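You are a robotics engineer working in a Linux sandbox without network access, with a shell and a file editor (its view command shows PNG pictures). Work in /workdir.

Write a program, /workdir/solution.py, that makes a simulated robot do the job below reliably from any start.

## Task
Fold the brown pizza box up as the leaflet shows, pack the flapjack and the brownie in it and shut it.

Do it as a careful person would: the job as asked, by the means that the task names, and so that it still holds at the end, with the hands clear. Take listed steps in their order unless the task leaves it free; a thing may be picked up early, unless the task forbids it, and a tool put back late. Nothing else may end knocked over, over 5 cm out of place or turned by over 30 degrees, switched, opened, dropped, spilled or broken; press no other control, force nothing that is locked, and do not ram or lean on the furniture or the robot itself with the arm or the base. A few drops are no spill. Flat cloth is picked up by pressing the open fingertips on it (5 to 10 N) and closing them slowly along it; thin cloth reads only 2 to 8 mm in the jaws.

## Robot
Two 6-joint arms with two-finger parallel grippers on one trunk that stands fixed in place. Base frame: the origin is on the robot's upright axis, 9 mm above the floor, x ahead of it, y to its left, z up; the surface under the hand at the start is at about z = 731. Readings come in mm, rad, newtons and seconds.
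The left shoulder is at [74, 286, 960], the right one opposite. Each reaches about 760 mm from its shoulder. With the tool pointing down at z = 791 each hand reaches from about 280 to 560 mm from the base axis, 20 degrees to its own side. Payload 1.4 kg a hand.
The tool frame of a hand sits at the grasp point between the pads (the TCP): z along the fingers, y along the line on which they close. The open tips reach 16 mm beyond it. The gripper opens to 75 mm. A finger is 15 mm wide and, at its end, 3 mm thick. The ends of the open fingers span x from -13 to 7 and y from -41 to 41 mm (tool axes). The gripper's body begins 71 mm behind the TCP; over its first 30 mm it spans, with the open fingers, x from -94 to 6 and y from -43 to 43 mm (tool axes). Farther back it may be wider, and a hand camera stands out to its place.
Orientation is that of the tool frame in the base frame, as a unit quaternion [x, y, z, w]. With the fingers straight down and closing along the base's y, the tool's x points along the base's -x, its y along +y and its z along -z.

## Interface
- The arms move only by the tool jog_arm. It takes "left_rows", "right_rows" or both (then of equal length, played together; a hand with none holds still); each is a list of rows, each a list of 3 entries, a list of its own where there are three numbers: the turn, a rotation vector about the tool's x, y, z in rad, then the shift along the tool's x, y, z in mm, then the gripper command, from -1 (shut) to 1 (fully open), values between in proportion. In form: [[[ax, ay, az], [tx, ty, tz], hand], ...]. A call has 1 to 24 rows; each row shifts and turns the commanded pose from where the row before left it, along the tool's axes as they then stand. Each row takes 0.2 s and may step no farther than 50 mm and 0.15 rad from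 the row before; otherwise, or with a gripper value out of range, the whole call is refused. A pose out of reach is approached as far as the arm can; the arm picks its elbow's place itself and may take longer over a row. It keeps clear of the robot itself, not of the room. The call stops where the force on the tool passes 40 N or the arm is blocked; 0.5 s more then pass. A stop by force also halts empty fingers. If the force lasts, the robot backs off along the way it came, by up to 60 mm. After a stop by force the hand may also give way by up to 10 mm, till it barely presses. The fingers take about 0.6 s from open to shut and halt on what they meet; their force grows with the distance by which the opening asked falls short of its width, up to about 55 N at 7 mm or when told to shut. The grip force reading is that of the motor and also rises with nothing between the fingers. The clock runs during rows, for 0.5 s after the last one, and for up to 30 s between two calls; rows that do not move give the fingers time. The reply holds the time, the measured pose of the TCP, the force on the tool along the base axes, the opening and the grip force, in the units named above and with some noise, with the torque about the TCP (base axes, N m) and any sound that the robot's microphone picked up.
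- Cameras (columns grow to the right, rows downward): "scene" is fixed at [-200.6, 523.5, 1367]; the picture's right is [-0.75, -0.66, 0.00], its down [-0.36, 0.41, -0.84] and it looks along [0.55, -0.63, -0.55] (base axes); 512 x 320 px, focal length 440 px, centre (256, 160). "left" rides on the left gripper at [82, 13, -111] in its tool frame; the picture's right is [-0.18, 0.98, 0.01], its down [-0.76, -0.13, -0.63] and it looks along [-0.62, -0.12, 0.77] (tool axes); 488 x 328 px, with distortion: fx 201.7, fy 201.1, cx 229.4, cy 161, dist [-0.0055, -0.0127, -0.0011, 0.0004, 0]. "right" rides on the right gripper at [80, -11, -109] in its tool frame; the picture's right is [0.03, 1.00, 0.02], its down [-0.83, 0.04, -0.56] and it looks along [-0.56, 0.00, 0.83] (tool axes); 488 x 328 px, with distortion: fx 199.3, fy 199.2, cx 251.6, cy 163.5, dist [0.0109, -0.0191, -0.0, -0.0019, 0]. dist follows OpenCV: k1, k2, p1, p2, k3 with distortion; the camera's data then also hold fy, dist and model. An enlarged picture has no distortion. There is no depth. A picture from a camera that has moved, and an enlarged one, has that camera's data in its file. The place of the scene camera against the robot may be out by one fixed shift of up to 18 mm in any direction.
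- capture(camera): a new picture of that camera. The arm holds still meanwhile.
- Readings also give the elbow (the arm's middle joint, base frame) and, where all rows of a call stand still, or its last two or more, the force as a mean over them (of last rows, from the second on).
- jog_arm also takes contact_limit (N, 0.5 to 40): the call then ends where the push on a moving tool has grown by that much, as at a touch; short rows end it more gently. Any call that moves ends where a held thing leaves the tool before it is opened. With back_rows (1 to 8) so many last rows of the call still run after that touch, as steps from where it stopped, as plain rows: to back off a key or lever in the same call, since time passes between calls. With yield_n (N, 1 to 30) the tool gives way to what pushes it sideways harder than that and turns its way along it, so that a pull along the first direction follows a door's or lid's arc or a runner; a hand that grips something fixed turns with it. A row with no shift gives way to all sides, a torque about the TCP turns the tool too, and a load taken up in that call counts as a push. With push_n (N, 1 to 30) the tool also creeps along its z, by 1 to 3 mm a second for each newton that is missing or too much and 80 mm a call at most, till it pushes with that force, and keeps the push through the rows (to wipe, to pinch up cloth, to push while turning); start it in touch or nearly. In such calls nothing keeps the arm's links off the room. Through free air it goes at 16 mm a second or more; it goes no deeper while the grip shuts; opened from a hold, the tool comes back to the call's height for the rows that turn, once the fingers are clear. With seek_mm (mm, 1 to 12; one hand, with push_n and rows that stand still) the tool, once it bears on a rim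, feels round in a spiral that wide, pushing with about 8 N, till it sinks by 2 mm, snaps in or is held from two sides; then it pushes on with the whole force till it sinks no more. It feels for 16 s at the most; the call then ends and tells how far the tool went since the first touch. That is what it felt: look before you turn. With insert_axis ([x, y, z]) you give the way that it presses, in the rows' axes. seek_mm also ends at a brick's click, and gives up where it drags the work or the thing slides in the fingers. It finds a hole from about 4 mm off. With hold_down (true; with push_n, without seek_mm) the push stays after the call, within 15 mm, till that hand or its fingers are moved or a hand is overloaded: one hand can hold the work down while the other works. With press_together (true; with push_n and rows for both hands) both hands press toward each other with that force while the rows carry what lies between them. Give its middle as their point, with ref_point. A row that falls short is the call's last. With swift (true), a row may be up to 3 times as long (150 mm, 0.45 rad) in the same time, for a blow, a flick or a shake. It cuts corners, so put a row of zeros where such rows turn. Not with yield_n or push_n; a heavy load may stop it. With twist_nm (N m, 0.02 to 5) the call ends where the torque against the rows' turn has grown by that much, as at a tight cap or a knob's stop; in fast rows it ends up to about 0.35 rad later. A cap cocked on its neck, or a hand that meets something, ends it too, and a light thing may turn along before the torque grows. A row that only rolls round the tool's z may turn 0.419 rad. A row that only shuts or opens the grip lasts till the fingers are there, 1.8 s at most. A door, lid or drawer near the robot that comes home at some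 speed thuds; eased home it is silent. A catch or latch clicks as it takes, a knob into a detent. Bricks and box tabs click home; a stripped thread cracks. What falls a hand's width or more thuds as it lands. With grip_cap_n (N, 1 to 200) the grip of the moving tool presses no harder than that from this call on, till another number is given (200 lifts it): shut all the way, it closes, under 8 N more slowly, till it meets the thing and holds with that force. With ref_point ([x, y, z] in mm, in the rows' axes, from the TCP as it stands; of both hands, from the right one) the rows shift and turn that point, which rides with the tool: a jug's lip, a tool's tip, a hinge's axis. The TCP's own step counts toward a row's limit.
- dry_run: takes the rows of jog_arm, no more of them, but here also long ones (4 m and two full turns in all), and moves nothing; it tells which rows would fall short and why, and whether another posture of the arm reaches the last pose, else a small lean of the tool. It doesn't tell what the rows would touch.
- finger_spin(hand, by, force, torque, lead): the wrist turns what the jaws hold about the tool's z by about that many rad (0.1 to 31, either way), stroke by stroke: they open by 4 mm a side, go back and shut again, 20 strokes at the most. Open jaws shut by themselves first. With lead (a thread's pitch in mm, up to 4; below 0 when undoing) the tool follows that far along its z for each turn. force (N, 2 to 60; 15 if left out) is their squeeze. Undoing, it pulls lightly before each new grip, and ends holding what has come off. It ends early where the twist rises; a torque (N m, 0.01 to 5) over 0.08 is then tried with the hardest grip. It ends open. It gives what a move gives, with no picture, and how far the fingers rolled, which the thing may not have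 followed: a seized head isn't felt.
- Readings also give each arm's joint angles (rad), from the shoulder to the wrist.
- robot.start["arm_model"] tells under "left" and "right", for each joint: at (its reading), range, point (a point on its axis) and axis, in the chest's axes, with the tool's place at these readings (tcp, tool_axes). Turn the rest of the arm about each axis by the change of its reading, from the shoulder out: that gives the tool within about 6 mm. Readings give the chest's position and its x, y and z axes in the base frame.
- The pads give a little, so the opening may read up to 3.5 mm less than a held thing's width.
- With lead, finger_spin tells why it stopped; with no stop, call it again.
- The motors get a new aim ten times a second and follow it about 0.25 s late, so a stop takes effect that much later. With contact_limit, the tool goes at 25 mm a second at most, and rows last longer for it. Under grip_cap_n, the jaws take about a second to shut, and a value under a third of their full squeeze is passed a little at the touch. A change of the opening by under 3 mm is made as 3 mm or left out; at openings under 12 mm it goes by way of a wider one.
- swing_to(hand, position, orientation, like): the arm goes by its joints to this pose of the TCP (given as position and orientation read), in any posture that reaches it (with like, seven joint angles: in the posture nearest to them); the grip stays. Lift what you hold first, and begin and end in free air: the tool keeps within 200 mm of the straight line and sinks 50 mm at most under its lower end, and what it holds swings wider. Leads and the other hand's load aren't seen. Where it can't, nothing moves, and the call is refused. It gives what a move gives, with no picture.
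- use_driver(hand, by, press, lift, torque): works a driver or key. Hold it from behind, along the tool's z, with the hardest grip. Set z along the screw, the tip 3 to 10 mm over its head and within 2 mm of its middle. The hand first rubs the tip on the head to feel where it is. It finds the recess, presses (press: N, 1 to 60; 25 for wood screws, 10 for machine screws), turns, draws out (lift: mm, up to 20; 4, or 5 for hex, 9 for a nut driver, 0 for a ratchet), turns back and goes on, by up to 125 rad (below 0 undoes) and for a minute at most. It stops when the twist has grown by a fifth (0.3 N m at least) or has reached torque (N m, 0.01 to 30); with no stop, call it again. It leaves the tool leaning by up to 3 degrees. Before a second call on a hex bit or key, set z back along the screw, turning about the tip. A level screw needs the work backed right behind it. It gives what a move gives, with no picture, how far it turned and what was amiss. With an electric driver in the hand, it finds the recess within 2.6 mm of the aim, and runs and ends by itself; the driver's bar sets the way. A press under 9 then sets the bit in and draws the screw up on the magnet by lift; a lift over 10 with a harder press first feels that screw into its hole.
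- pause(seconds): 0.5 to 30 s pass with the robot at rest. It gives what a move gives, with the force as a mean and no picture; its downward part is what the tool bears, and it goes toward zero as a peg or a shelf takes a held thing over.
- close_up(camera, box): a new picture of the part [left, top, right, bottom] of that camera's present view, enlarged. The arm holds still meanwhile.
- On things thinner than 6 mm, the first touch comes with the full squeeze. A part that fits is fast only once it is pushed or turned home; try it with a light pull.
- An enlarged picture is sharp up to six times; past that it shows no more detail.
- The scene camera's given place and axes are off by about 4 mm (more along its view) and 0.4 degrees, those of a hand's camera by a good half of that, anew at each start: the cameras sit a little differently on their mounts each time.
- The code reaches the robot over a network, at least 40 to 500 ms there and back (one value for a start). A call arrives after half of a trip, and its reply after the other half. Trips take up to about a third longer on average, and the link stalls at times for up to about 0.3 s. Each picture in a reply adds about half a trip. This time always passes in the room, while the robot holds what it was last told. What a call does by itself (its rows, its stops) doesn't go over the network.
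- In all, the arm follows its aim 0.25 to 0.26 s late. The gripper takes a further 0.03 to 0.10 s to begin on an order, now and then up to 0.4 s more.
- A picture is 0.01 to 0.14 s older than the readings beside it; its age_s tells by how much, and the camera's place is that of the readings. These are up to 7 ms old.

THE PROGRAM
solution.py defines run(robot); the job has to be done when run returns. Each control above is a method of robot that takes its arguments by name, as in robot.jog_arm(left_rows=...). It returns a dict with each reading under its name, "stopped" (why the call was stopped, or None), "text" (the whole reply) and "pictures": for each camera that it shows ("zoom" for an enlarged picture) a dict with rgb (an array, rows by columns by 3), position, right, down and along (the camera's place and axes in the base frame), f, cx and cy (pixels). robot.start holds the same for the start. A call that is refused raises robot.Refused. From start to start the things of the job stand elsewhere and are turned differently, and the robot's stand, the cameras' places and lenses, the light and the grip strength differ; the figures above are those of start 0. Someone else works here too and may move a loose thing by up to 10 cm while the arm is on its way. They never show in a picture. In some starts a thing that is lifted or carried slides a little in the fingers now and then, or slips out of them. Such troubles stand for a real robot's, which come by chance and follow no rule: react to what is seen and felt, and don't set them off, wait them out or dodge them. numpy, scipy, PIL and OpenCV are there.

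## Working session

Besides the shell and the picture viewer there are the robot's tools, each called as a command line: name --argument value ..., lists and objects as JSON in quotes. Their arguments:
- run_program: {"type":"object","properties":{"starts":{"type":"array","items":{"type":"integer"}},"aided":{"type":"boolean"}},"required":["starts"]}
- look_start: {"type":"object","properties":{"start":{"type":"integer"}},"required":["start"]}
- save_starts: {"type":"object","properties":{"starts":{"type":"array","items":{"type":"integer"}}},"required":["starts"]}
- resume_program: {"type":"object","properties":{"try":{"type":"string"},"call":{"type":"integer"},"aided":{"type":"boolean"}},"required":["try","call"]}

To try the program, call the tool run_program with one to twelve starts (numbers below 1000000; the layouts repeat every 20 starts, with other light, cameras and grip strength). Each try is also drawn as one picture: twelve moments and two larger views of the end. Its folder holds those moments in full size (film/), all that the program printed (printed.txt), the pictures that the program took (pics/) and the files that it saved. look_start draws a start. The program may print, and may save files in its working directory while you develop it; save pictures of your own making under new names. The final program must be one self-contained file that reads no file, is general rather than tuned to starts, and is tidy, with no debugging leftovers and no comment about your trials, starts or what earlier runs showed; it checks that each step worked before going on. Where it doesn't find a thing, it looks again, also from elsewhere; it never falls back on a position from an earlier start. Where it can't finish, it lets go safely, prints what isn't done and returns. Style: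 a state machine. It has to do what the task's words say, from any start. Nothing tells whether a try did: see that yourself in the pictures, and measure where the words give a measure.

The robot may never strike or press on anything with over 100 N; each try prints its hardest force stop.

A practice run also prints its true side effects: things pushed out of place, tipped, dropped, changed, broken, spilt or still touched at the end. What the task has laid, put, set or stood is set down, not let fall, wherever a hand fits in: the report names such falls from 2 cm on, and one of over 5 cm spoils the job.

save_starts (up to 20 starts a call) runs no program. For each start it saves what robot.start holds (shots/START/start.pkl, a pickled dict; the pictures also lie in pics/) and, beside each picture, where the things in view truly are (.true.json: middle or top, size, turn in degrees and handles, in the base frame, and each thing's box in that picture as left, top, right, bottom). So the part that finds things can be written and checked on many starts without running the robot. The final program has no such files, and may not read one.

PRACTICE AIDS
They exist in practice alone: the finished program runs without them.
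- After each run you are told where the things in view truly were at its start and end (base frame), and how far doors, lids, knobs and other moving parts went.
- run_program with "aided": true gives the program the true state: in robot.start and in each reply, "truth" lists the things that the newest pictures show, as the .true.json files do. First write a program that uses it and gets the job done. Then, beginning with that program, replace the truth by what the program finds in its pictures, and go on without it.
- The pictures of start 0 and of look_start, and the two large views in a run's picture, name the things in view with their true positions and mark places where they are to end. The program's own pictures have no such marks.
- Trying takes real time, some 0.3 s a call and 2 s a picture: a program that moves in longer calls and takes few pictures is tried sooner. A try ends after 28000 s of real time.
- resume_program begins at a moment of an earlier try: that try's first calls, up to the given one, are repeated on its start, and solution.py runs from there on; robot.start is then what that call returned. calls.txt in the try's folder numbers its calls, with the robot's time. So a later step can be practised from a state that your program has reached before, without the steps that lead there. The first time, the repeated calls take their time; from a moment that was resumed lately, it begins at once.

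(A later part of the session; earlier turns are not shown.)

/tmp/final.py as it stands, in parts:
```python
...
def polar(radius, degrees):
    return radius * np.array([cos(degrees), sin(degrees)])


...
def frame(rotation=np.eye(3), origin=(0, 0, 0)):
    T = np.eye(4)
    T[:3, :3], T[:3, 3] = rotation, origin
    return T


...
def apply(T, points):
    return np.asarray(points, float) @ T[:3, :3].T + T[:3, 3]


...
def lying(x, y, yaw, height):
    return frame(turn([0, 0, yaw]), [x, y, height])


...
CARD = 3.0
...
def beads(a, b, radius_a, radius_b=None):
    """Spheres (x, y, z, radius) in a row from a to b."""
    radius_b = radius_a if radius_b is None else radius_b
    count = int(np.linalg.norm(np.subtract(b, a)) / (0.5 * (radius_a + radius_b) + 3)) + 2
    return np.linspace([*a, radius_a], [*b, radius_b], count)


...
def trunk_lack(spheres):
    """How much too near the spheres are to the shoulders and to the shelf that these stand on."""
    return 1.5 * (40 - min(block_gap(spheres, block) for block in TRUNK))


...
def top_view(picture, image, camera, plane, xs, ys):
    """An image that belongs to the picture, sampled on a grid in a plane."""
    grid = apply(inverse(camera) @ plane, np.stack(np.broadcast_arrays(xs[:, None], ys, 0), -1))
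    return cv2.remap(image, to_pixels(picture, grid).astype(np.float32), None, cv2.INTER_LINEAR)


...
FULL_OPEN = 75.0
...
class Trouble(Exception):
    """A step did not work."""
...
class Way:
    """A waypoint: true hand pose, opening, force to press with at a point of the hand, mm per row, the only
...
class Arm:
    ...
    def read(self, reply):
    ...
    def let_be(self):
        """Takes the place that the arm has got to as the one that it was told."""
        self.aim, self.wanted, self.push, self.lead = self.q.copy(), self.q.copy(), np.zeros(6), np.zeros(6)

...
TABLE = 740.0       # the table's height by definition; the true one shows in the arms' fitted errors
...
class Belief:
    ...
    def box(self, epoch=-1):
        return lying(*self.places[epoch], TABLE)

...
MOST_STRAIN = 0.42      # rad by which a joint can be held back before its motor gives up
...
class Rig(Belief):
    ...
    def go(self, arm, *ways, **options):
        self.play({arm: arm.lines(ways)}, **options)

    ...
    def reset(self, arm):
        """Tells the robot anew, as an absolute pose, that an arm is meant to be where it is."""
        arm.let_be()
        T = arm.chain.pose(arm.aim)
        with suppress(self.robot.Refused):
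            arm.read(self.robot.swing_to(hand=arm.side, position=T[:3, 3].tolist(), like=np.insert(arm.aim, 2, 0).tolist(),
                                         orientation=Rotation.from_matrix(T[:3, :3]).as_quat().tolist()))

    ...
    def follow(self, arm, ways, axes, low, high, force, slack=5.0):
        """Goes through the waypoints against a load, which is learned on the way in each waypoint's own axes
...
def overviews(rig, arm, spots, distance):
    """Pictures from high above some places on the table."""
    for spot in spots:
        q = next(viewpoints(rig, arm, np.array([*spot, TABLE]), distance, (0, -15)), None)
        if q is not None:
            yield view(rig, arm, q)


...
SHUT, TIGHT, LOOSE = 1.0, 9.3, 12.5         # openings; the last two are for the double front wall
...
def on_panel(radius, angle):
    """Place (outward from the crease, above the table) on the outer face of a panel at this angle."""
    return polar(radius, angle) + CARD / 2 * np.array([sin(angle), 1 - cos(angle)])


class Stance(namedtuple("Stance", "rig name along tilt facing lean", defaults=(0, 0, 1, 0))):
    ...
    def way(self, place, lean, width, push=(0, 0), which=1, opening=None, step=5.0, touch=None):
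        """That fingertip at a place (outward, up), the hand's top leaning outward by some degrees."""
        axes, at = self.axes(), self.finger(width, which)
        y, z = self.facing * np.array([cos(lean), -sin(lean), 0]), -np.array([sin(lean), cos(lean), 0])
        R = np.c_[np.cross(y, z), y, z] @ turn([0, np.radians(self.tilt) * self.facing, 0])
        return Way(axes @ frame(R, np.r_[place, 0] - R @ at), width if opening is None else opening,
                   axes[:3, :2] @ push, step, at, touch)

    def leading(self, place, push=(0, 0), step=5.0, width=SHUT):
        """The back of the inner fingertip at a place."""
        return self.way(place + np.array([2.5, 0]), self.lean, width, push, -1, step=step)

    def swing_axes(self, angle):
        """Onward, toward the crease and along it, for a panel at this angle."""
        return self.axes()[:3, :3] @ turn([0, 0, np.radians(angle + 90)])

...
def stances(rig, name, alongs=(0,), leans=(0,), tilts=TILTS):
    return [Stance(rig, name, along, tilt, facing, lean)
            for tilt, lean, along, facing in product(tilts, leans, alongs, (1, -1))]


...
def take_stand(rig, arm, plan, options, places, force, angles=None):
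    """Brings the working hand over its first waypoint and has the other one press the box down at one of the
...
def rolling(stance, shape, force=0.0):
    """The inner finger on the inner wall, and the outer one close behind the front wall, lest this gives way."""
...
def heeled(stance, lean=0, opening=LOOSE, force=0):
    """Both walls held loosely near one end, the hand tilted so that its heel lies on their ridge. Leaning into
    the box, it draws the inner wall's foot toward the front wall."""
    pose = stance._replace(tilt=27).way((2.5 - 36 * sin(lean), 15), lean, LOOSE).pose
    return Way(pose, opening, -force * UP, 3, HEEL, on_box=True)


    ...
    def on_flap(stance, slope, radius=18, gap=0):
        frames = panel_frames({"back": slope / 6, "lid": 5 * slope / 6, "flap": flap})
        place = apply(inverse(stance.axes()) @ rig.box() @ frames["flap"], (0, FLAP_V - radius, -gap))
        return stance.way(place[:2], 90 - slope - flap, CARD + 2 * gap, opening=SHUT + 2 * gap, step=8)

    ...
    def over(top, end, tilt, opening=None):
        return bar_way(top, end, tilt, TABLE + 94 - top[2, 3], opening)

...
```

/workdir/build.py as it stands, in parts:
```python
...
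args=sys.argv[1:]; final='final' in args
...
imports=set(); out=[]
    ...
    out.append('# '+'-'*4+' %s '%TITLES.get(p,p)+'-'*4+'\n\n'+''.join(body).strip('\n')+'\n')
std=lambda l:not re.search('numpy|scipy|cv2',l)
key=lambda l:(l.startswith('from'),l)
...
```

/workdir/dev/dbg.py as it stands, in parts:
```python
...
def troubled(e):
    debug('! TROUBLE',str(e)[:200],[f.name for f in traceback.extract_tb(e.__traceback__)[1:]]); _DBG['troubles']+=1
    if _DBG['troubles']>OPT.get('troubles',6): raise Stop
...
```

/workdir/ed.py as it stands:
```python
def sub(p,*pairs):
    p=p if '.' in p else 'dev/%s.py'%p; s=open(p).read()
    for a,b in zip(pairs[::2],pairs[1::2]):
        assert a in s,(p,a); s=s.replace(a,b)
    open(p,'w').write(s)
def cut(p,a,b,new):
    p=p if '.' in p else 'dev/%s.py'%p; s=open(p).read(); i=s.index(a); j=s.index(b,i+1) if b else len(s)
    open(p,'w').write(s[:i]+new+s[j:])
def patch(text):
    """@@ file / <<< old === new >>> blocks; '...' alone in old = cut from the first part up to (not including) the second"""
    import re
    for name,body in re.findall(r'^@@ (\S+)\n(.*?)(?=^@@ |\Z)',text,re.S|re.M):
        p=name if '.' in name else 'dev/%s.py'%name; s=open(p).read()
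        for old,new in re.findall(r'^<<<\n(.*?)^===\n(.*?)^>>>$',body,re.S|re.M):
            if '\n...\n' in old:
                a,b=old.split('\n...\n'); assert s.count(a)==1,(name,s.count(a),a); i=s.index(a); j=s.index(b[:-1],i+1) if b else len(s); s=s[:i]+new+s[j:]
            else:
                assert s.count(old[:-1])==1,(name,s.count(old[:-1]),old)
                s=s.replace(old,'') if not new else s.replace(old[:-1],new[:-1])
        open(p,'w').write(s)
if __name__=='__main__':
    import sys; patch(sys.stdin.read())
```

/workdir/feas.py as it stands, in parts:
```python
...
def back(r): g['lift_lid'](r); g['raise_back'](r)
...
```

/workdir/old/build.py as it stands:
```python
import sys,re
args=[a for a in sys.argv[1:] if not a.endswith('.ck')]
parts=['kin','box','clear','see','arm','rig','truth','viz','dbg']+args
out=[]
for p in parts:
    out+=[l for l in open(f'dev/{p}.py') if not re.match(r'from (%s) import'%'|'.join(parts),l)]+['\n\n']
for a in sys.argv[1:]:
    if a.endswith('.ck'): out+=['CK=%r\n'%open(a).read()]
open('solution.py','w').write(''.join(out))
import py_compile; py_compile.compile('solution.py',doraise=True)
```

```bash
cd /workdir && python3 ed.py <<'E'
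@@ clear
<<<
    beads((-48, 4, -30), (-88, 6, -54), 4, 6), beads((3, 3, -14), (3, 3, -56), 3), beads((3, 3.5, -14), (2, 20, -56), 3, 4),
    beads((-12, 3.3, -8), (-25, 12, -50), 3.3, 12), beads((0, 18, -62), (-88, 10, -62), 7)])
===
    beads((-48, 4, -30), (-88, 6, -54), 4, 6), beads((3, 3, -14), (3, 3, -56), 3),
    beads((3, 3.5, -14), (2, 20, -56), 3, 4), beads((-12, 3.3, -8), (-25, 12, -50), 3.3, 12),
    beads((0, 18, -62), (-88, 10, -62), 7)])
>>>
@@ rig
<<<
                    arm.let_be() if stopped else self.reset(arm)
===
                    if stopped:
                        arm.let_be()
                    else:
                        self.reset(arm)
>>>
<<<
            arm.read(self.robot.swing_to(hand=arm.side, position=T[:3, 3].tolist(), like=np.insert(arm.aim, 2, 0).tolist(),
                                         orientation=Rotation.from_matrix(T[:3, :3]).as_quat().tolist()))
===
            arm.read(self.robot.swing_to(hand=arm.side, position=T[:3, 3].tolist(),
                                         orientation=Rotation.from_matrix(T[:3, :3]).as_quat().tolist(),
                                         like=np.insert(arm.aim, 2, 0).tolist()))
>>>
<<<
                margin = min(arm.chain.margin(q), 0.1 + arm.chain.margin(aim), 0.15 + MOST_STRAIN - np.abs(aim - q).max())
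                worst = max(worst, 120 * (0.15 - margin))
===
                spare = arm.chain.margin(q) - 0.15, arm.chain.margin(aim) - 0.05, MOST_STRAIN - np.abs(aim - q).max()
                worst = max(worst, -120 * min(spare))
>>>
<<<
                    worst = max(worst, trunk_lack(told[-1]), 0 if way.on_box else self.cramp(filled[-1], way.touch, False))
===
                    cramp = 0 if way.on_box else self.cramp(filled[-1], way.touch, False)
                    worst = max(worst, trunk_lack(told[-1]), cramp)
>>>
<<<
                ways = [Way(here, min(arm.width + 14, FULL_OPEN), step=4), Way(frame(origin=length * back) @ here, step=8)]
===
                ways = [Way(here, min(arm.width + 14, FULL_OPEN), step=4),
                        Way(frame(origin=length * back) @ here, step=8)]
>>>
@@ look
<<<
        off, on = (top_view(picture, warm, camera, frame(origin=apply(lying(0, 0, yaw, TABLE), p)), xs, ys) for p in pair)
===
        off, on = (top_view(picture, warm, camera, frame(origin=point), xs, ys)
                   for point in apply(lying(0, 0, yaw, TABLE), pair))
>>>
<<<
def find_box(rig):
===
def overview(rig, arm, spots, distance):
    """A picture from above the first of the places that the hand can get over."""
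    picture = next(overviews(rig, arm, spots, distance), None)
    if picture is None:
        raise Trouble("the %s hand has no room to look" % arm.side)
    return picture


def find_box(rig):
>>>
<<<
next(overviews(rig, rig.right, apply(rig.box(), [(50, 90, 0), (0, 50, 0)])[:, :2], 300))
===
overview(rig, rig.right, apply(rig.box(), [(50, 90, 0), (0, 50, 0)])[:, :2], 300)
>>>
<<<
next(overviews(rig, rig.right, [(560, -260), (500, -260)], 400))
===
overview(rig, rig.right, [(560, -260), (500, -260)], 400)
>>>
@@ pack
<<<
next(overviews(rig, rig.left, apply(rig.box(), [(0, 50, 0), (0, 0, 0)])[:, :2], 280))
===
overview(rig, rig.left, apply(rig.box(), [(0, 50, 0), (0, 0, 0)])[:, :2], 280)
>>>
@@ job
<<<
MOST_TURNS = 24
===
MOST_TURNS = 36
>>>
<<<
            except (Trouble, self.rig.robot.Refused) as trouble:
                troubled(trouble)  #DEV
===
            except self.failures as trouble:
                troubled(trouble)  #DEV
>>>
<<<
            except (Trouble, self.rig.robot.Refused) as trouble:
                print("While clearing
===
            except self.failures as trouble:
                print("While clearing
>>>
<<<
    def run(self):
===
    @property
    def failures(self):
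        """A step that did not work, a refused call, or a fit that has no solution."""
        return Trouble, self.rig.robot.Refused, ValueError

    def run(self):
>>>
@@ fold
<<<
        return stance.way((edge - span, CARD), -np.degrees(np.arctan2(reach[1], reach[0])), span, push, -1, span - closed, 4.5)
===
        lean = -np.degrees(np.arctan2(reach[1], reach[0]))
        return stance.way((edge - span, CARD), lean, span, push, -1, span - closed, 4.5)
>>>
<<<
        return ways + [rolling(stance, (70, 26, 26)), rolling(stance, (82, 44, 58), 12), rolling(stance, (88, 52, 104), 8),
                       stance.way((2, 15), 0, 18), heeled(stance, -3)] * locking
===
        return ways + [rolling(stance, (70, 26, 26)), rolling(stance, (82, 44, 58), 12),
                       rolling(stance, (88, 52, 104), 8), stance.way((2, 15), 0, 18), heeled(stance, -3)] * locking
>>>
<<<
    shapes = np.maximum(shapes + [(93, 17, 14), (95, 30, 22), (95, 42, 32), (95, 46, 44)], (0, begin[1] + 6, begin[2] + 6))
===
    shapes += [(93, 17, 14), (95, 30, 22), (95, 42, 32), (95, 46, 44)]
    shapes = np.maximum(shapes, (0, begin[1] + 6, begin[2] + 6))
>>>
<<<
    rig.go(arm, stance.leading((110, 110), step=14), stance.leading((inside, 100), step=14), stance.leading((inside, 42), step=10))
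    rig.go(arm, *[stance.leading(*way) for way in (((10, 36), (2, 0)), ((45, 28), (3, -1)), ((72, 18), (3, -4)), ((84, 4), (1, -8)))])
===
    rig.go(arm, stance.leading((110, 110), step=14), stance.leading((inside, 100), step=14),
           stance.leading((inside, 42), step=10))
    rig.go(arm, stance.leading((10, 36), (2, 0)), stance.leading((45, 28), (3, -1)),
           stance.leading((72, 18), (3, -4)), stance.leading((84, 4), (1, -8)))
>>>
<<<
    rolled = rig.follow(arm, [rolling(stance, shape) for shape in shapes], [stance.swing_axes(sum(shape)) for shape in shapes],
                        (1, 0, -2), (20, 2.5, 2), (3, 0.5, 0))
===
    rolled = rig.follow(arm, [rolling(stance, shape) for shape in shapes],
                        [stance.swing_axes(sum(shape)) for shape in shapes], (1, 0, -2), (20, 2.5, 2), (3, 0.5, 0))
>>>
<<<
        return [on_flap(stance, begin, 95, 14), on_flap(stance, begin, gap=14), on_flap(stance, 62), on_flap(stance, 20, 60, 14)]
===
        return [on_flap(stance, begin, 95, 14), on_flap(stance, begin, gap=14),
                on_flap(stance, 62), on_flap(stance, 20, 60, 14)]
>>>
<<<
    stance = take_stand(rig, arm, plan, stances(rig, "back", leans=(54, 50)), [(0, 12), (0, 40)], 22, {"back": 90, "lid": 3})
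===
    options = stances(rig, "back", leans=(54, 50))
    stance = take_stand(rig, arm, plan, options, [(0, 12), (0, 40)], 22, {"back": 90, "lid": 3})
>>>
<<<
    rig.go(arm, stance.leading((250, 14), step=15), *[stance.leading(place, step=14) for place in under], grip_cap_n=200)
===
    rig.go(arm, stance.leading((250, 14), step=15), *[stance.leading(at, step=14) for at in under], grip_cap_n=200)
>>>
<<<
        rig.go(arm, stance.way((56, 0), stance.lean, SHUT, (0, -3)), stance.way((51, 0), stance.lean, SHUT, (-6, -2), step=4))
===
        rig.go(arm, stance.way((56, 0), stance.lean, SHUT, (0, -3)),
               stance.way((51, 0), stance.lean, SHUT, (-6, -2), step=4))
>>>
<<<
    rig.go(arm, stance.leading(polar(44, 60), step=8), stance.leading((70, 35), step=12), stance.leading((215, 80), step=20))
===
    rig.go(arm, stance.leading(polar(44, 60), step=8), stance.leading((70, 35), step=12),
           stance.leading((215, 80), step=20))
>>>
<<<
    rig.go(right, *[back.way(on_panel(37, a), back.lean, FULL_OPEN, polar(a / 18, a + 90), step=3) for a in (55, 70, 82, 92)])
===
    rig.go(right, *[back.way(on_panel(37, angle), back.lean, FULL_OPEN, polar(angle / 18, angle + 90), step=3)
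                    for angle in (55, 70, 82, 92)])
>>>
E
python3 - <<'E'
s=open('/workdir/build.py').read()
s=s.replace("std=lambda l:","""merged={}
for l in list(imports):
    m=re.match(r'from (\\S+) import (.*)',l)
    if m: imports.remove(l); merged.setdefault(m[1],set()).update(m[2].split(', '))
imports|={'from %s import %s\\n'%(k,', '.join(sorted(v))) for k,v in merged.items()}
std=lambda l:""",1)
open('/workdir/build.py','w').write(s)
E
python3 build.py final -o /tmp/final.py; head -20 /tmp/final.py; awk 'length>120' /tmp/final.py; grep -nE "_DBG|OPT|debug|os\.|tell\(|snap\(|record\(|watch\(|#DEV" /tmp/final.py
cat > /tmp/unused.py <<'E'
import ast,re,builtins,sys
src=open('/tmp/final.py').read(); t=ast.parse(src)
names=[n.id for n in ast.walk(t) if isinstance(n,ast.Name) and isinstance(n.ctx,ast.Load)]+[n.attr for n in ast.walk(t) if isinstance(n,ast.Attribute) and isinstance(n.ctx,ast.Load)]
defs=set()
for n in ast.walk(t):
    if isinstance(n,(ast.FunctionDef,ast.ClassDef)):
        defs.add(n.name)
        if n.name not in names and '"%s"'%n.name not in src: print('unused def',n.name)
    if isinstance(n,ast.Name) and isinstance(n.ctx,ast.Store): defs.add(n.id)
    if isinstance(n,ast.arg): defs.add(n.arg)
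    if isinstance(n,ast.alias):
        defs.add(n.asname or n.name)
        if (n.asname or n.name) not in names: print('unused import',n.name)
    if isinstance(n,ast.ExceptHandler) and n.name: defs.add(n.name)
    if isinstance(n,ast.Attribute) and isinstance(n.ctx,ast.Store) and n.attr not in names: print('unused attr',n.attr)
for n in ast.walk(t):
    if isinstance(n,ast.Name) and isinstance(n.ctx,ast.Load) and n.id not in defs and not hasattr(builtins,n.id): print('undefined',n.id,n.lineno)
for n in t.body:
    if isinstance(n,ast.Assign):
        for m in ast.walk(n):
            if isinstance(m,ast.Name) and isinstance(m.ctx,ast.Store) and m.id not in names: print('unused const',m.id)
for f in ast.walk(t):
    if isinstance(f,ast.FunctionDef):
        L={n.id for n in ast.walk(f) if isinstance(n,ast.Name) and isinstance(n.ctx,ast.Load)}
        S={n.id for n in ast.walk(f) if isinstance(n,ast.Name) and isinstance(n.ctx,ast.Store)}|{a.arg for a in f.args.args}
        u=S-L-{'_','self'}
        if u: print('unused local',f.name,u)
import symtable
G={n.id for s in t.body for n in ast.walk(s) if isinstance(s,ast.Assign) and isinstance(n,ast.Name)}|{s.name for s in t.body if isinstance(s,(ast.FunctionDef,ast.ClassDef))}|{(a.asname or a.name) for s in t.body if isinstance(s,(ast.Import,ast.ImportFrom)) for a in s.names}
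def walk(tb):
    for s in tb.get_symbols():
        if s.is_global() and s.is_referenced() and s.get_name() not in G and not hasattr(builtins,s.get_name()): print('undefined global',s.get_name(),tb.get_name())
    for c in tb.get_children(): walk(c)
walk(symtable.symtable(src,'f','exec'))
E
cp /tmp/unused.py /workdir/unused.py; python3 /tmp/unused.py; sed -n 1,60p mock.py
```

```text
"""Folds the brown pizza box as its leaflet shows, packs the flapjack and the brownie in it and shuts it.

The arms are soft and their readings are off, so both are first calibrated against the flat blank with their own
cameras. The state machine (class Job) then goes through the leaflet's steps. After each stroke the box is measured
in a picture, and a stroke that fell short is made again.
"""
import re
from collections import Counter, namedtuple
from contextlib import contextmanager, suppress
from functools import partial
from itertools import islice, product

import cv2
import numpy as np
from scipy import ndimage
from scipy.linalg import block_diag
from scipy.spatial import ConvexHull
from scipy.spatial.distance import cdist
from scipy.spatial.transform import Rotation

"""Ideal-physics mock: mock.py [starts] ; imported by feasibility scripts"""
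import sys,pickle,json,runpy,traceback,os,numpy as np
os.system('python3 build.py -o /tmp/mock_sol_%d.py'%os.getpid())
G=runpy.run_path('/tmp/mock_sol_%d.py'%os.getpid()); g=G['main'].__globals__; os.remove('/tmp/mock_sol_%d.py'%os.getpid())
class Mock:
    class Refused(Exception): pass
    def __init__(s,i):
        s.i=i; s.start=pickle.load(open(f'shots/{i}/start.pkl','rb')); t={}
        for c in ('scene','right','left'): t.update({x['name']:x for x in json.load(open(f'shots/{i}/pics/000_{c}.true.json'))['things']})
        s.T=g['truth_of']({'truth':list(t.values())})
N=[0]; WORST=[]; VERB=[True]
def send(self,rows,rest=1,**o):
    N[0]+=max(map(len,rows.values()))+rest+3
    for a,r in rows.items(): a.aim=r[-1][0]
    S=[g['arm_spheres'](a,a.wanted,a.opening) for a in self.arms]; d=(g['sphere_gap'](*S),min(40-g['trunk_lack'](g['arm_spheres'](a,a.aim,a.opening))/1.5 for a in self.arms))
    d+=(min(a.chain.margin(a.aim) for a in self.arms),); WORST.append(d)
    if VERB[0] and (d[0]<10 or d[1]<29 or d[2]<.03): print('close: hands %.0f trunk %.0f margin %.2f'%d,[f.name for f in traceback.extract_stack()[3:-2]])
    for a in self.arms: a.q=a.wanted.copy(); a.width=a.opening if a.opening else 51
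    if self.left.push[2]<-25: self.heard='click, click'
R=g['Rig']; R.send=send; R.reset=R.trim=R.wait=lambda *a,**k:0
def take_in(rig,*a): return True
g['line_marks']=g['shape_report']=lambda *a:0; g['find_shape']=lambda v,a,w,l:a
R.take_in=take_in; g['take_picture']=g['record']=g['fingertip_picture']=g['bar_error']=lambda *a,**k:0
g['find_lens']=lambda arm,p:arm.lens[:3,3].copy()
def put(rig,x,y,yaw):
    rig.places=[np.array([x,y,yaw],float)]
def find_box(rig):
    B=g['true_box'](rig.robot.T)[0]; put(rig,*B[:2,3],np.arctan2(B[1,0],B[0,0]))
    for a in rig.arms: a.errors[5]=740-B[2,3]
    next(g['overviews'](rig,rig.right,[(340,-210)],400))
LEAF={0:(592,-484,-96),1:(725,-442,-96),2:(625,-446,-88),3:(623,-535,-108),4:(664,-407,-93),6:(610,-528,-88),7:(583,-541,-87),9:(683,-459,-87),10:(643,-479,-104),12:(677,-414,-81),19:(622,-452,-96)}
SHIRT={0:(589,-100),1:(632,-57),2:(597,-61),3:(596,-137),4:(604,-8),6:(613,-111),7:(589,-150),9:(621,-59),10:(599,-87),12:(599,-9),16:(621,-125),18:(598,-107),19:(605,-80)}
def find_things(rig):
    next(g['overviews'](rig,rig.right,[(560,-260),(500,-260)],400)); next(g['overviews'](rig,rig.left,[(370,160)],400))
    T=rig.robot.T; b=T.get('tray bake board') or dict(centre=np.mean([T[n]['centre'] for n in('flapjack','brownie')],0).tolist(),size=[180,200],yaw=-90)
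    B,ly,fr=g['Block'],g['lying'],g['frame']; i=rig.robot.i
    th={'board':B(ly(*b['centre'][:2],np.radians(b['yaw']),740),np.r_[np.divide(b['size'][:2],2),30])}
    if i in SHIRT: th['cloth']=B(ly(*SHIRT[i],0,740),np.array([72,72,45]))
    if i in LEAF:
        x,y,a=LEAF[i]; half=np.array([60,210,153])
        th['leaflet']=B(ly(x,y,np.radians(a+90),740)@fr(origin=(-96,210,0))@fr(g['turn']([0,np.pi/6,0]))@fr(origin=half*[1,-1,1]),half)
    return th
def find_bars(rig,n):
    if not hasattr(rig,'bars'): rig.bars=[g['lying'](*b['centre'][:2],np.radians(b['yaw']),770) for b in (rig.robot.T[n] for n in('flapjack','brownie'))]
    assert len(list(g['overviews'](rig,rig.left,[rig.things['board'].pose[:2,3],rig.box()[:2,3]+(0,20)],300)))==2
    for b in rig.bars:
        n=[next(g['viewpoints'](rig,rig.left,b[:3,3],200,sl),None) is not None for sl in ((17,0),(-15,0),(0,))]
        if not all(n): print('near views',n,b[:2,3])
    return sorted(rig.bars,key=lambda b:np.linalg.norm(b[:2,3]-rig.box()[:2,3]))
PU=g['pry_up']
def pry_up(rig,name,a):
    p=rig.places[-1].copy(); PU(rig,name,a); rig.places[-1]=p; rig.angles[name]=18
g['pry_up']=pry_up
PB=g['pack_bar']
def pack_bar(rig,slot,bar): PB(rig,slot,bar); bar[:]=rig.box()@g['lying'](slot,-2,np.pi/2,23)
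g.update(find_box=find_box,find_things=find_things,find_bars=find_bars,pack_bar=pack_bar,fit_bar=lambda p,c,b,s:(b,1),find_board=lambda rig:rig.things['board'])
ONCE=[110]; g.update(bars_show=lambda rig:False,cloth_on_blank=lambda rig:ONCE.pop() if ONCE else None)
D=g['debug']; LACK=[]
def debug(*a):
    if a[0]=='! choose': LACK.append(a[3])
```

```bash
cd /workdir && export OMP_NUM_THREADS=1; (python3 mock.py 9 2>&1 | tail -4) & (python3 mock.py 7 2>&1 | tail -4); wait; python3 build.py troubles=14 wall=6500 && mkdir -p old/dev17 && cp dev/* old/dev17/ 2>/dev/null; tail -3 solution.py
```

```text
[0] ! place tuck_ear [ 367. -165.   -7.] [ 380. -160.    4.] 0.6 2 ['work']
[0] ! place roll_and_lock [ 380. -160.    4.] [370. -80.   4.] 0.9 2 ['work']
The box is folded, packed and shut.
9 ok 1511.0 s
[0] ! place pry_up [ 340. -101.   -4.] [380. -80.   0.] 0.0 3 ['<genexpr>', 'stands', 'pry', 'work']
[0] ! place shut_lid [380. -81.  -0.] [ 380. -120.    4.] 1.8 6 ['work']
The box is folded, packed and shut.
7 ok 1741.2 s
    return ' '.join(('%.1f' if OPT.get('fine') else '%.0f')%ang.get(n,np.nan) for n in names)
OPT['troubles']=14
OPT['wall']=6500
```

```bash
cd /workdir && cat dev/truth.py | head -12
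```

```text
from box import *  #DEV
from scipy.optimize import least_squares
TN={'brown pizza box':'floor','front wall':'front','wall top':'top','inner wall':'inner','back wall':'back','lid':'lid','lid flap':'flap'}
for a,b in (('left','+'),('right','-')):
    TN.update({a+' side':'side'+b,a+' front ear':'front ear'+b,a+' back ear':'back ear'+b,a+' lid wing':'wing'+b})
def truth_of(r):
    t=r.get('truth')
    if t is None: return {}
    t=t['things'] if isinstance(t,dict) else t
    return {TN.get(x['name'].replace('brown pizza box ',''),x['name']):x for x in t}
def true_box(t):
    b=t['floor']; ang={n:x['now'] for n,x in t.items() if 'now' in x}
```

run_program --starts '[100,101,102,103,104,105,106,107,108,109,110,111]' --aided false

```text
start 100: the program ran to its end; ended at 2689 s after 1733 calls; force stops 1, the hardest at 40 N; side effects: none; picture: runs/074_start100/film.png
truly, at the start (base frame, mm): brown pizza box middle [324.0, -229.0, 733.0], turned 166.0 degrees; flapjack middle [310.0, 154.0, 752.0], turned 110.0 degrees; brown pizza box inside top [324.0, -231.0, 734.0], turned 166.0 degrees; brownie middle [377.0, 212.0, 752.0], turned -80.0 degrees; tray bake board middle [329.0, 182.0, 737.0], turned -68.0 degrees; brown pizza box inner wall middle [365.0, -64.0, 733.0], turned to 0.0 degrees (shut 90.0, open 0.0); brown pizza box right side middle [217.0, -203.0, 733.0], turned to 0.0 degrees (shut 90.0, open 0.0); brown pizza box back wall middle [297.0, -342.0, 733.0], turned to -0.0 degrees (shut 90.0, open 0.0); brown pizza box left side middle [432.0, -256.0, 733.0], turned to 0.0 degrees (shut 90.0, open 0.0); brown pizza box wall top middle [359.0, -90.0, 733.0], turned to -0.0 degrees (shut 90.0, open 0.0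); brown pizza box front wall middle [352.0, -117.0, 733.0], turned to -0.0 degrees (shut 90.0, open 0.0); brown pizza box right front ear middle [245.0, -89.0, 733.0], turned to -0.0 degrees (shut 90.0, open 0.0); brown pizza box right back ear middle [190.0, -315.0, 733.0], turned to 0.0 degrees (shut 90.0, open 0.0); brown pizza box left back ear middle [404.0, -368.0, 733.0], turned to 0.0 degrees (shut 90.0, open 0.0); brown pizza box left front ear middle [460.0, -142.0, 733.0], turned to -0.0 degrees (shut 90.0, open 0.0); brown pizza box lid middle [270.0, -449.0, 733.0], turned to 0.0 degrees (shut 90.0, open 0.0)
truly, at the end (base frame, mm): brown pizza box middle [371.0, -35.0, 733.0], turned -177.0 degrees; brown pizza box inside top [371.0, -37.0, 734.0], turned -177.0 degrees; tray bake board middle [329.0, 182.0, 737.0], turned -68.0 degrees; box leaflet middle [602.0, -484.0, 864.0], turned -96.0 degrees; brown pizza box right back ear middle [317.0, -127.0, 757.0], turned to 89.6 degrees (shut 90.0, open 0.0); brown pizza box back wall middle [377.0, -127.0, 757.0], turned to 89.8 degrees (shut 90.0, open 0.0); brown pizza box wall top middle [366.0, 53.0, 781.0], turned to 80.6 degrees (shut 90.0, open 0.0); brown pizza box front wall middle [366.0, 56.0, 757.0], turned to 89.5 degrees (shut 90.0, open 0.0); brown pizza box lid middle [372.0, -40.0, 777.0], turned to 92.3 degrees (shut 90.0, open 0.0); brown pizza box inner wall middle [366.0, 49.0, 758.0], turned to 98.5 degrees (shut 90.0, open 0.0); brown pizza box lid flap middle [366.0, 46.0, 754.0], turned to 87.9 degrees (shut 90.0, open 0.0); brown pizza box right lid wing middle [292.0, -43.0, 759.0], turned to 97.2 degrees (shut 90.0, open 0.0); brown pizza box right side middle [285.0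, -41.0, 757.0], turned to 89.4 degrees (shut 90.0, open 0.0); brown pizza box left side middle [457.0, -30.0, 757.0], turned to 90.4 degrees (shut 90.0, open 0.0); yellow t-shirt middle [589.0, -100.0, 763.0], its own corners (two of the hem, then the upper outer ends) [[510.0, -98.0, 733.0], [582.0, -95.0, 733.0], [630.0, -202.0, 732.0], [541.0, -19.0, 732.0]], the middle of its top edge [671.0, -129.0, 736.0], 21% lying open
truly, parts that move: brown pizza box inner wall turns from 90 (shut) to 0 (open) degrees: 0 at the start, -0.1 to 125.4 on the way, 98.5 at the end; brown pizza box right side turns from 90 (shut) to 0 (open) degrees: 0 at the start, 0 to 139.1 on the way, 89.4 at the end; brown pizza box back wall turns from 90 (shut) to 0 (open) degrees: -0 at the start, -0.7 to 90.5 on the way, 89.8 at the end; brown pizza box left side turns from 90 (shut) to 0 (open) degrees: 0 at the start, 0 to 136.8 on the way, 90.4 at the end; brown pizza box wall top turns from 90 (shut) to 0 (open) degrees: -0 at the start, -0 to 83.4 on the way, 80.6 at the end; brown pizza box front wall turns from 90 (shut) to 0 (open) degrees: -0 at the start, -0.6 to 90.9 on the way, 89.5 at the end; brown pizza box right front ear turns from 90 (shut) to 0 (open) degrees: -0 at the start, -9.7 to 145.9 on the way, 89.6 at the end; brown pizza box right back ear turns from 90 (shut) to 0 (open) degrees: 0 at the start, -9.6 to 139.1 on the way, 89.6 at the end
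While trying to fold up the sides: a move was cut short: stopped in row 9 (right hand): the force on the tool passed its limit at 40 N (the readings are from after the stop); the commanded pose is now the measured one
While trying to fold up the lid's wings and flap: the hands have no room to work
The box is folded, packed and shut.

start 101: the program ran to its end; ended at 2105 s after 1480 calls; force stops 0; side effects: none; picture: runs/074_start101/film.png
truly, at the start (base frame, mm): brown pizza box middle [350.0, -151.0, 739.0], turned -157.0 degrees; flapjack middle [328.0, 160.0, 757.0], turned 92.0 degrees; brown pizza box inside top [350.0, -153.0, 740.0], turned -157.0 degrees; brownie middle [411.0, 185.0, 757.0], turned -68.0 degrees; brown pizza box right front ear middle [202.0, -86.0, 739.0], turned to -0.0 degrees (shut 90.0, open 0.0); brown pizza box front wall middle [304.0, -44.0, 739.0], turned to -0.0 degrees (shut 90.0, open 0.0); brown pizza box right side middle [248.0, -194.0, 739.0], turned to 0.0 degrees (shut 90.0, open 0.0); brown pizza box wall top middle [294.0, -19.0, 739.0], turned to -0.0 degrees (shut 90.0, open 0.0); brown pizza box inner wall middle [283.0, 6.0, 739.0], turned to 0.0 degrees (shut 90.0, open 0.0); brown pizza box left front ear middle [405.0, 0.0, 739.0], turned to -0.0 degrees (shut 90.0, open 0.0); brown pizza box right back ear middle [293.0, -300.0, 739.0], turned to 0.0 degrees (shut 90.0, open 0.0); brown pizza box left side middle [452.0, -108.0, 739.0], turned to 0.0 degrees (shut 90.0, open 0.0); brown pizza box back wall middle [395.0, -258.0, 739.0], turned to -0.0 degrees (shut 90.0, open 0.0); brown pizza box left back ear middle [496.0, -214.0, 739.0], turned to 0.0 degrees (shut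 90.0, open 0.0); tray bake board middle [363.0, 171.0, 742.0], turned -95.0 degrees; brown pizza box right lid wing middle [347.0, -402.0, 739.0], turned to 0.0 degrees (shut 90.0, open 0.0)
truly, at the end (base frame, mm): brown pizza box middle [378.0, -61.0, 739.0], turned -174.0 degrees; brown pizza box inside top [378.0, -63.0, 740.0], turned -174.0 degrees; tray bake board middle [363.0, 171.0, 742.0], turned -95.0 degrees; brown pizza box right back ear middle [328.0, -156.0, 763.0], turned to 89.5 degrees (shut 90.0, open 0.0); brown pizza box back wall middle [388.0, -153.0, 763.0], turned to 87.5 degrees (shut 90.0, open 0.0); brown pizza box lid middle [379.0, -68.0, 784.0], turned to 94.6 degrees (shut 90.0, open 0.0); brown pizza box right lid wing middle [299.0, -74.0, 765.0], turned to 95.3 degrees (shut 90.0, open 0.0); brown pizza box right side middle [292.0, -70.0, 763.0], turned to 89.6 degrees (shut 90.0, open 0.0); brown pizza box wall top middle [369.0, 27.0, 787.0], turned to 84.7 degrees (shut 90.0, open 0.0); brown pizza box front wall middle [368.0, 30.0, 763.0], turned to 89.4 degrees (shut 90.0, open 0.0); brown pizza box inner wall middle [369.0, 23.0, 764.0], turned to 94.4 degrees (shut 90.0, open 0.0); brown pizza box left side middle [464.0, -52.0, 763.0], turned to 89.6 degrees (shut 90.0, open 0.0); brown pizza box lid flap middle [369.0, 18.0, 761.0], turned to 85.1 degrees (shut 90.0, open 0.0); box leaflet middle [725.0, -442.0, 870.0], turned -96.0 degrees
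truly, parts that move: brown pizza box right front ear turns from 90 (shut) to 0 (open) degrees: -0 at the start, -9.3 to 144.2 on the way, 89.6 at the end; brown pizza box front wall turns from 90 (shut) to 0 (open) degrees: -0 at the start, -0.9 to 91 on the way, 89.4 at the end; brown pizza box right side turns from 90 (shut) to 0 (open) degrees: 0 at the start, 0 to 139 on the way, 89.6 at the end; brown pizza box wall top turns from 90 (shut) to 0 (open) degrees: -0 at the start, -0.7 to 90 on the way, 84.7 at the end; brown pizza box inner wall turns from 90 (shut) to 0 (open) degrees: 0 at the start, 0 to 124.8 on the way, 94.4 at the end; brown pizza box left front ear turns from 90 (shut) to 0 (open) degrees: -0 at the start, -2.4 to 149 on the way, 89.6 at the end; brown pizza box right back ear turns from 90 (shut) to 0 (open) degrees: 0 at the start, -9.2 to 140.9 on the way, 89.5 at the end; brown pizza box left side turns from 90 (shut) to 0 (open) degrees: 0 at the start, 0 to 135.6 on the way, 89.6 at the end
The box is folded, packed and shut.

start 102: the program ran to its end; ended at 2647 s after 1807 calls; force stops 0; side effects: none; picture: runs/074_start102/film.png
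truly, at the start (base frame, mm): brown pizza box middle [313.0, -177.0, 744.0], turned -175.0 degrees; flapjack middle [279.0, 183.0, 763.0], turned 91.0 degrees; brown pizza box inside top [313.0, -178.0, 745.0], turned -175.0 degrees; brownie middle [364.0, 166.0, 763.0], turned 86.0 degrees; brown pizza box left side middle [423.0, -167.0, 744.0], turned to 0.0 degrees (shut 90.0, open 0.0); brown pizza box back wall middle [323.0, -292.0, 744.0], turned to -0.0 degrees (shut 90.0, open 0.0); brown pizza box left back ear middle [433.0, -282.0, 744.0], turned to 0.0 degrees (shut 90.0, open 0.0); brown pizza box front wall middle [303.0, -61.0, 744.0], turned to -0.0 degrees (shut 90.0, open 0.0); brown pizza box right side middle [202.0, -186.0, 744.0], turned to 0.0 degrees (shut 90.0, open 0.0); brown pizza box left front ear middle [413.0, -50.0, 744.0], turned to -0.0 degrees (shut 90.0, open 0.0); brown pizza box wall top middle [300.0, -34.0, 744.0], turned to -0.0 degrees (shut 90.0, open 0.0); brown pizza box right back ear middle [212.0, -301.0, 744.0], turned to 0.0 degrees (shut 90.0, open 0.0); brown pizza box inner wall middle [298.0, -7.0, 744.0], turned to 0.0 degrees (shut 90.0, open 0.0); brown pizza box right front ear middle [192.0, -69.0, 744.0], turned to -0.0 degrees (shut 90.0, open 0.0); brown pizza box lid middle [332.0, -402.0, 744.0], turned to 0.0 degrees (shut 90.0, open 0.0); brown pizza box left lid wing middle [433.0, -397.0, 744.0], turned to 0.0 degrees (shut 90.0, open 0.0)
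truly, at the end (base frame, mm): brown pizza box inside top [369.0, -40.0, 745.0], turned 178.0 degrees; tray bake board middle [318.0, 190.0, 748.0], turned -97.0 degrees; brown pizza box back wall middle [366.0, -131.0, 768.0], turned to 87.5 degrees (shut 90.0, open 0.0); brown pizza box right back ear middle [307.0, -125.0, 768.0], turned to 89.4 degrees (shut 90.0, open 0.0); box leaflet middle [628.0, -446.0, 875.0], turned -88.0 degrees; brown pizza box lid middle [369.0, -46.0, 789.0], turned to 94.7 degrees (shut 90.0, open 0.0); brown pizza box wall top middle [372.0, 50.0, 792.0], turned to 86.6 degrees (shut 90.0, open 0.0); brown pizza box right lid wing middle [288.0, -41.0, 770.0], turned to 91.5 degrees (shut 90.0, open 0.0); brown pizza box front wall middle [372.0, 53.0, 768.0], turned to 89.4 degrees (shut 90.0, open 0.0); brown pizza box right front ear middle [315.0, 52.0, 768.0], turned to 89.6 degrees (shut 90.0, open 0.0); brown pizza box right side middle [283.0, -36.0, 768.0], turned to 89.6 degrees (shut 90.0, open 0.0); brown pizza box inner wall middle [372.0, 46.0, 769.0], turned to 92.6 degrees (shut 90.0, open 0.0); brown pizza box lid flap middle [372.0, 41.0, 766.0], turned to 85.0 degrees (shut 90.0, open 0.0); brown pizza box left side middle [456.0, -42.0, 768.0], turned to 89.6 degrees (shut 90.0, open 0.0)
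truly, parts that move: brown pizza box left side turns from 90 (shut) to 0 (open) degrees: 0 at the start, 0 to 134.3 on the way, 89.6 at the end; brown pizza box back wall turns from 90 (shut) to 0 (open) degrees: -0 at the start, -3.9 to 90.5 on the way, 87.5 at the end; brown pizza box left back ear turns from 90 (shut) to 0 (open) degrees: 0 at the start, -0.4 to 148.3 on the way, 89.4 at the end; brown pizza box front wall turns from 90 (shut) to 0 (open) degrees: -0 at the start, -0.5 to 93 on the way, 89.4 at the end; brown pizza box right side turns from 90 (shut) to 0 (open) degrees: 0 at the start, 0 to 139 on the way, 89.6 at the end; brown pizza box left front ear turns from 90 (shut) to 0 (open) degrees: -0 at the start, -0.4 to 147.4 on the way, 89.6 at the end; brown pizza box wall top turns from 90 (shut) to 0 (open) degrees: -0 at the start, -0 to 89.2 on the way, 86.6 at the end; brown pizza box right back ear turns from 90 (shut) to 0 (open) degrees: 0 at the start, -9.3 to 139.1 on the way, 89.4 at the end
While trying to fold up the sides: the box has been moved
The box is folded, packed and shut.

start 103: the program ran to its end; ended at 3061 s after 2153 calls; force stops 1, the hardest at 42 N; side effects: none; picture: runs/074_start103/film.png
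truly, at the start (base frame, mm): brown pizza box middle [306.0, -191.0, 751.0], turned 169.0 degrees; flapjack middle [302.0, 97.0, 769.0], turned 99.0 degrees; brown pizza box inside top [305.0, -193.0, 752.0], turned 169.0 degrees; brownie middle [388.0, 106.0, 769.0], turned -59.0 degrees; brown pizza box front wall middle [328.0, -78.0, 751.0], turned to -0.0 degrees (shut 90.0, open 0.0); brown pizza box right side middle [197.0, -170.0, 751.0], turned to 0.0 degrees (shut 90.0, open 0.0); brown pizza box wall top middle [334.0, -51.0, 751.0], turned to -0.0 degrees (shut 90.0, open 0.0); brown pizza box right front ear middle [220.0, -55.0, 751.0], turned to -0.0 degrees (shut 90.0, open 0.0); brown pizza box inner wall middle [339.0, -25.0, 751.0], turned to 0.0 degrees (shut 90.0, open 0.0); brown pizza box left side middle [414.0, -213.0, 751.0], turned to 0.0 degrees (shut 90.0, open 0.0); brown pizza box left front ear middle [437.0, -98.0, 751.0], turned to -0.0 degrees (shut 90.0, open 0.0); brown pizza box back wall middle [283.0, -305.0, 751.0], turned to -0.0 degrees (shut 90.0, open 0.0); brown pizza box right back ear middle [175.0, -283.0, 751.0], turned to 0.0 degrees (shut 90.0, open 0.0); brown pizza box left back ear middle [391.0, -326.0, 751.0], turned to 0.0 degrees (shut 90.0, open 0.0); tray bake board middle [341.0, 110.0, 754.0], turned -95.0 degrees; brown pizza box lid middle [261.0, -413.0, 751.0], turned to 0.0 degrees (shut 90.0, open 0.0)
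truly, at the end (base frame, mm): brown pizza box middle [347.0, -88.0, 751.0], turned -176.0 degrees; brown pizza box inside top [347.0, -89.0, 752.0], turned -176.0 degrees; brown pizza box back wall middle [353.0, -180.0, 775.0], turned to 87.5 degrees (shut 90.0, open 0.0); brown pizza box lid middle [347.0, -95.0, 795.0], turned to 94.6 degrees (shut 90.0, open 0.0); brown pizza box right lid wing middle [267.0, -98.0, 777.0], turned to 95.6 degrees (shut 90.0, open 0.0); brown pizza box right side middle [260.0, -93.0, 775.0], turned to 89.6 degrees (shut 90.0, open 0.0); tray bake board middle [341.0, 110.0, 754.0], turned -95.0 degrees; box leaflet middle [628.0, -536.0, 882.0], turned -109.0 degrees; brown pizza box left side middle [433.0, -82.0, 775.0], turned to 90.0 degrees (shut 90.0, open 0.0); yellow t-shirt middle [596.0, -137.0, 781.0], its own corners (two of the hem, then the upper outer ends) [[517.0, -132.0, 751.0], [589.0, -132.0, 751.0], [633.0, -241.0, 750.0], [551.0, -54.0, 750.0]], the middle of its top edge [676.0, -169.0, 754.0], 21% lying open; brown pizza box wall top middle [341.0, 1.0, 800.0], turned to 76.7 degrees (shut 90.0, open 0.0); brown pizza box lid flap middle [341.0, -8.0, 772.0], turned to 85.1 degrees (shut 90.0, open 0.0); brown pizza box inner wall middle [341.0, -3.0, 777.0], turned to 102.2 degrees (shut 90.0, open 0.0); brown pizza box front wall middle [341.0, 4.0, 775.0], turned to 89.6 degrees (shut 90.0, open 0.0)
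truly, parts that move: brown pizza box front wall turns from 90 (shut) to 0 (open) degrees: -0 at the start, -0.1 to 92.8 on the way, 89.6 at the end; brown pizza box right side turns from 90 (shut) to 0 (open) degrees: 0 at the start, 0 to 137.3 on the way, 89.6 at the end; brown pizza box wall top turns from 90 (shut) to 0 (open) degrees: -0 at the start, -0.2 to 87.8 on the way, 76.7 at the end; brown pizza box right front ear turns from 90 (shut) to 0 (open) degrees: -0 at the start, -5.8 to 143.2 on the way, 89.6 at the end; brown pizza box inner wall turns from 90 (shut) to 0 (open) degrees: 0 at the start, -0.1 to 124 on the way, 102.2 at the end; brown pizza box left side turns from 90 (shut) to 0 (open) degrees: 0 at the start, 0 to 136.5 on the way, 90 at the end; brown pizza box left front ear turns from 90 (shut) to 0 (open) degrees: -0 at the start, -4.2 to 145.3 on the way, 89.6 at the end; brown pizza box back wall turns from 90 (shut) to 0 (open) degrees: -0 at the start, -4.7 to 90.5 on the way, 87.5 at the end
While trying to fold up the front wall: a move was cut short: stopped in row 5 (right hand): the force on the tool passed its limit at 42 N (the readings are from after the stop); the commanded pose is now the measured one
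The box is folded, packed and shut.

start 104: the program ran to its end; ended at 3320 s after 1879 calls; force stops 0; side effects: none; picture: runs/074_start104/film.png
truly, at the start (base frame, mm): brown pizza box middle [326.0, -105.0, 747.0], turned -172.0 degrees; flapjack middle [279.0, 164.0, 765.0], turned 104.0 degrees; brown pizza box inside top [327.0, -107.0, 749.0], turned -172.0 degrees; brownie middle [369.0, 189.0, 765.0], turned 129.0 degrees; tray bake board middle [317.0, 191.0, 750.0], turned -80.0 degrees; brown pizza box front wall middle [310.0, 10.0, 747.0], turned to -0.0 degrees (shut 90.0, open 0.0); brown pizza box right side middle [217.0, -120.0, 747.0], turned to 0.0 degrees (shut 90.0, open 0.0); brown pizza box left side middle [436.0, -90.0, 747.0], turned to 0.0 degrees (shut 90.0, open 0.0); brown pizza box wall top middle [307.0, 37.0, 747.0], turned to -0.0 degrees (shut 90.0, open 0.0); brown pizza box back wall middle [342.0, -220.0, 747.0], turned to -0.0 degrees (shut 90.0, open 0.0); brown pizza box right front ear middle [201.0, -4.0, 747.0], turned to -0.0 degrees (shut 90.0, open 0.0); brown pizza box inner wall middle [303.0, 64.0, 747.0], turned to 0.0 degrees (shut 90.0, open 0.0); brown pizza box left front ear middle [420.0, 27.0, 747.0], turned to -0.0 degrees (shut 90.0, open 0.0); brown pizza box right back ear middle [233.0, -234.0, 747.0], turned to 0.0 degrees (shut 90.0, open 0.0); brown pizza box left back ear middle [452.0, -204.0, 747.0], turned to 0.0 degrees (shut 90.0, open 0.0); brown pizza box lid middle [358.0, -329.0, 747.0], turned to 0.0 degrees (shut 90.0, open 0.0)
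truly, at the end (base frame, mm): brown pizza box middle [371.0, -41.0, 747.0], turned -174.0 degrees; brown pizza box inside top [371.0, -43.0, 749.0], turned -174.0 degrees; tray bake board middle [317.0, 191.0, 750.0], turned -80.0 degrees; brown pizza box right back ear middle [322.0, -136.0, 771.0], turned to 89.9 degrees (shut 90.0, open 0.0); brown pizza box back wall middle [381.0, -133.0, 771.0], turned to 88.2 degrees (shut 90.0, open 0.0); box leaflet middle [664.0, -407.0, 878.0], turned -93.0 degrees; brown pizza box wall top middle [361.0, 47.0, 796.0], turned to 84.4 degrees (shut 90.0, open 0.0); brown pizza box lid middle [372.0, -48.0, 792.0], turned to 94.0 degrees (shut 90.0, open 0.0); brown pizza box right lid wing middle [293.0, -54.0, 773.0], turned to 99.2 degrees (shut 90.0, open 0.0); brown pizza box front wall middle [361.0, 50.0, 771.0], turned to 89.4 degrees (shut 90.0, open 0.0); brown pizza box right side middle [285.0, -51.0, 771.0], turned to 89.5 degrees (shut 90.0, open 0.0); brown pizza box inner wall middle [361.0, 43.0, 772.0], turned to 94.7 degrees (shut 90.0, open 0.0); brown pizza box lid flap middle [362.0, 39.0, 769.0], turned to 85.9 degrees (shut 90.0, open 0.0); brown pizza box left side middle [457.0, -32.0, 771.0], turned to 89.5 degrees (shut 90.0, open 0.0)
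truly, parts that move: brown pizza box front wall turns from 90 (shut) to 0 (open) degrees: -0 at the start, -0.4 to 91.3 on the way, 89.4 at the end; brown pizza box right side turns from 90 (shut) to 0 (open) degrees: 0 at the start, 0 to 138.7 on the way, 89.5 at the end; brown pizza box left side turns from 90 (shut) to 0 (open) degrees: 0 at the start, 0 to 135.5 on the way, 89.5 at the end; brown pizza box wall top turns from 90 (shut) to 0 (open) degrees: -0 at the start, -3.9 to 84.8 on the way, 84.4 at the end; brown pizza box back wall turns from 90 (shut) to 0 (open) degrees: -0 at the start, -0.6 to 90.5 on the way, 88.2 at the end; brown pizza box right front ear turns from 90 (shut) to 0 (open) degrees: -0 at the start, -8.7 to 143.9 on the way, 89.6 at the end; brown pizza box inner wall turns from 90 (shut) to 0 (open) degrees: 0 at the start, -0.1 to 125.5 on the way, 94.7 at the end; brown pizza box left front ear turns from 90 (shut) to 0 (open) degrees: -0 at the start, -2.3 to 144.7 on the way, 89.6 at the end
While trying to fold up the lid's wings and flap: the hands have no room to work
While trying to fold up the lid's wings and flap: the hands have no room to work
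While trying to fold up the lid's wings and flap: the hands have no room to work
The box is folded, packed and shut.

start 105: the program ran to its end; ended at 2410 s after 1503 calls; force stops 1, the hardest at 40 N; side effects: bake box lid is still touched; picture: runs/074_start105/film.png
truly, at the start (base frame, mm): brown pizza box middle [394.0, -174.0, 748.0], turned -169.0 degrees; flapjack middle [276.0, 184.0, 767.0], turned 91.0 degrees; brown pizza box inside top [394.0, -176.0, 750.0], turned -169.0 degrees; brownie middle [376.0, 166.0, 767.0], turned 90.0 degrees; brown pizza box right side middle [285.0, -195.0, 748.0], turned to 0.0 degrees (shut 90.0, open 0.0); brown pizza box right front ear middle [264.0, -79.0, 748.0], turned to -0.0 degrees (shut 90.0, open 0.0); brown pizza box front wall middle [373.0, -61.0, 748.0], turned to -0.0 degrees (shut 90.0, open 0.0); brown pizza box wall top middle [368.0, -34.0, 748.0], turned to -0.0 degrees (shut 90.0, open 0.0); brown pizza box inner wall middle [363.0, -7.0, 748.0], turned to 0.0 degrees (shut 90.0, open 0.0); brown pizza box right back ear middle [306.0, -308.0, 748.0], turned to 0.0 degrees (shut 90.0, open 0.0); brown pizza box back wall middle [415.0, -288.0, 748.0], turned to -0.0 degrees (shut 90.0, open 0.0); brown pizza box left side middle [503.0, -154.0, 748.0], turned to 0.0 degrees (shut 90.0, open 0.0); brown pizza box left front ear middle [481.0, -39.0, 748.0], turned to -0.0 degrees (shut 90.0, open 0.0); brown pizza box left back ear middle [523.0, -267.0, 748.0], turned to 0.0 degrees (shut 90.0, open 0.0); brown pizza box right lid wing middle [337.0, -418.0, 748.0], turned to 0.0 degrees (shut 90.0, open 0.0); tray bake board middle [326.0, 164.0, 752.0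], turned -94.0 degrees
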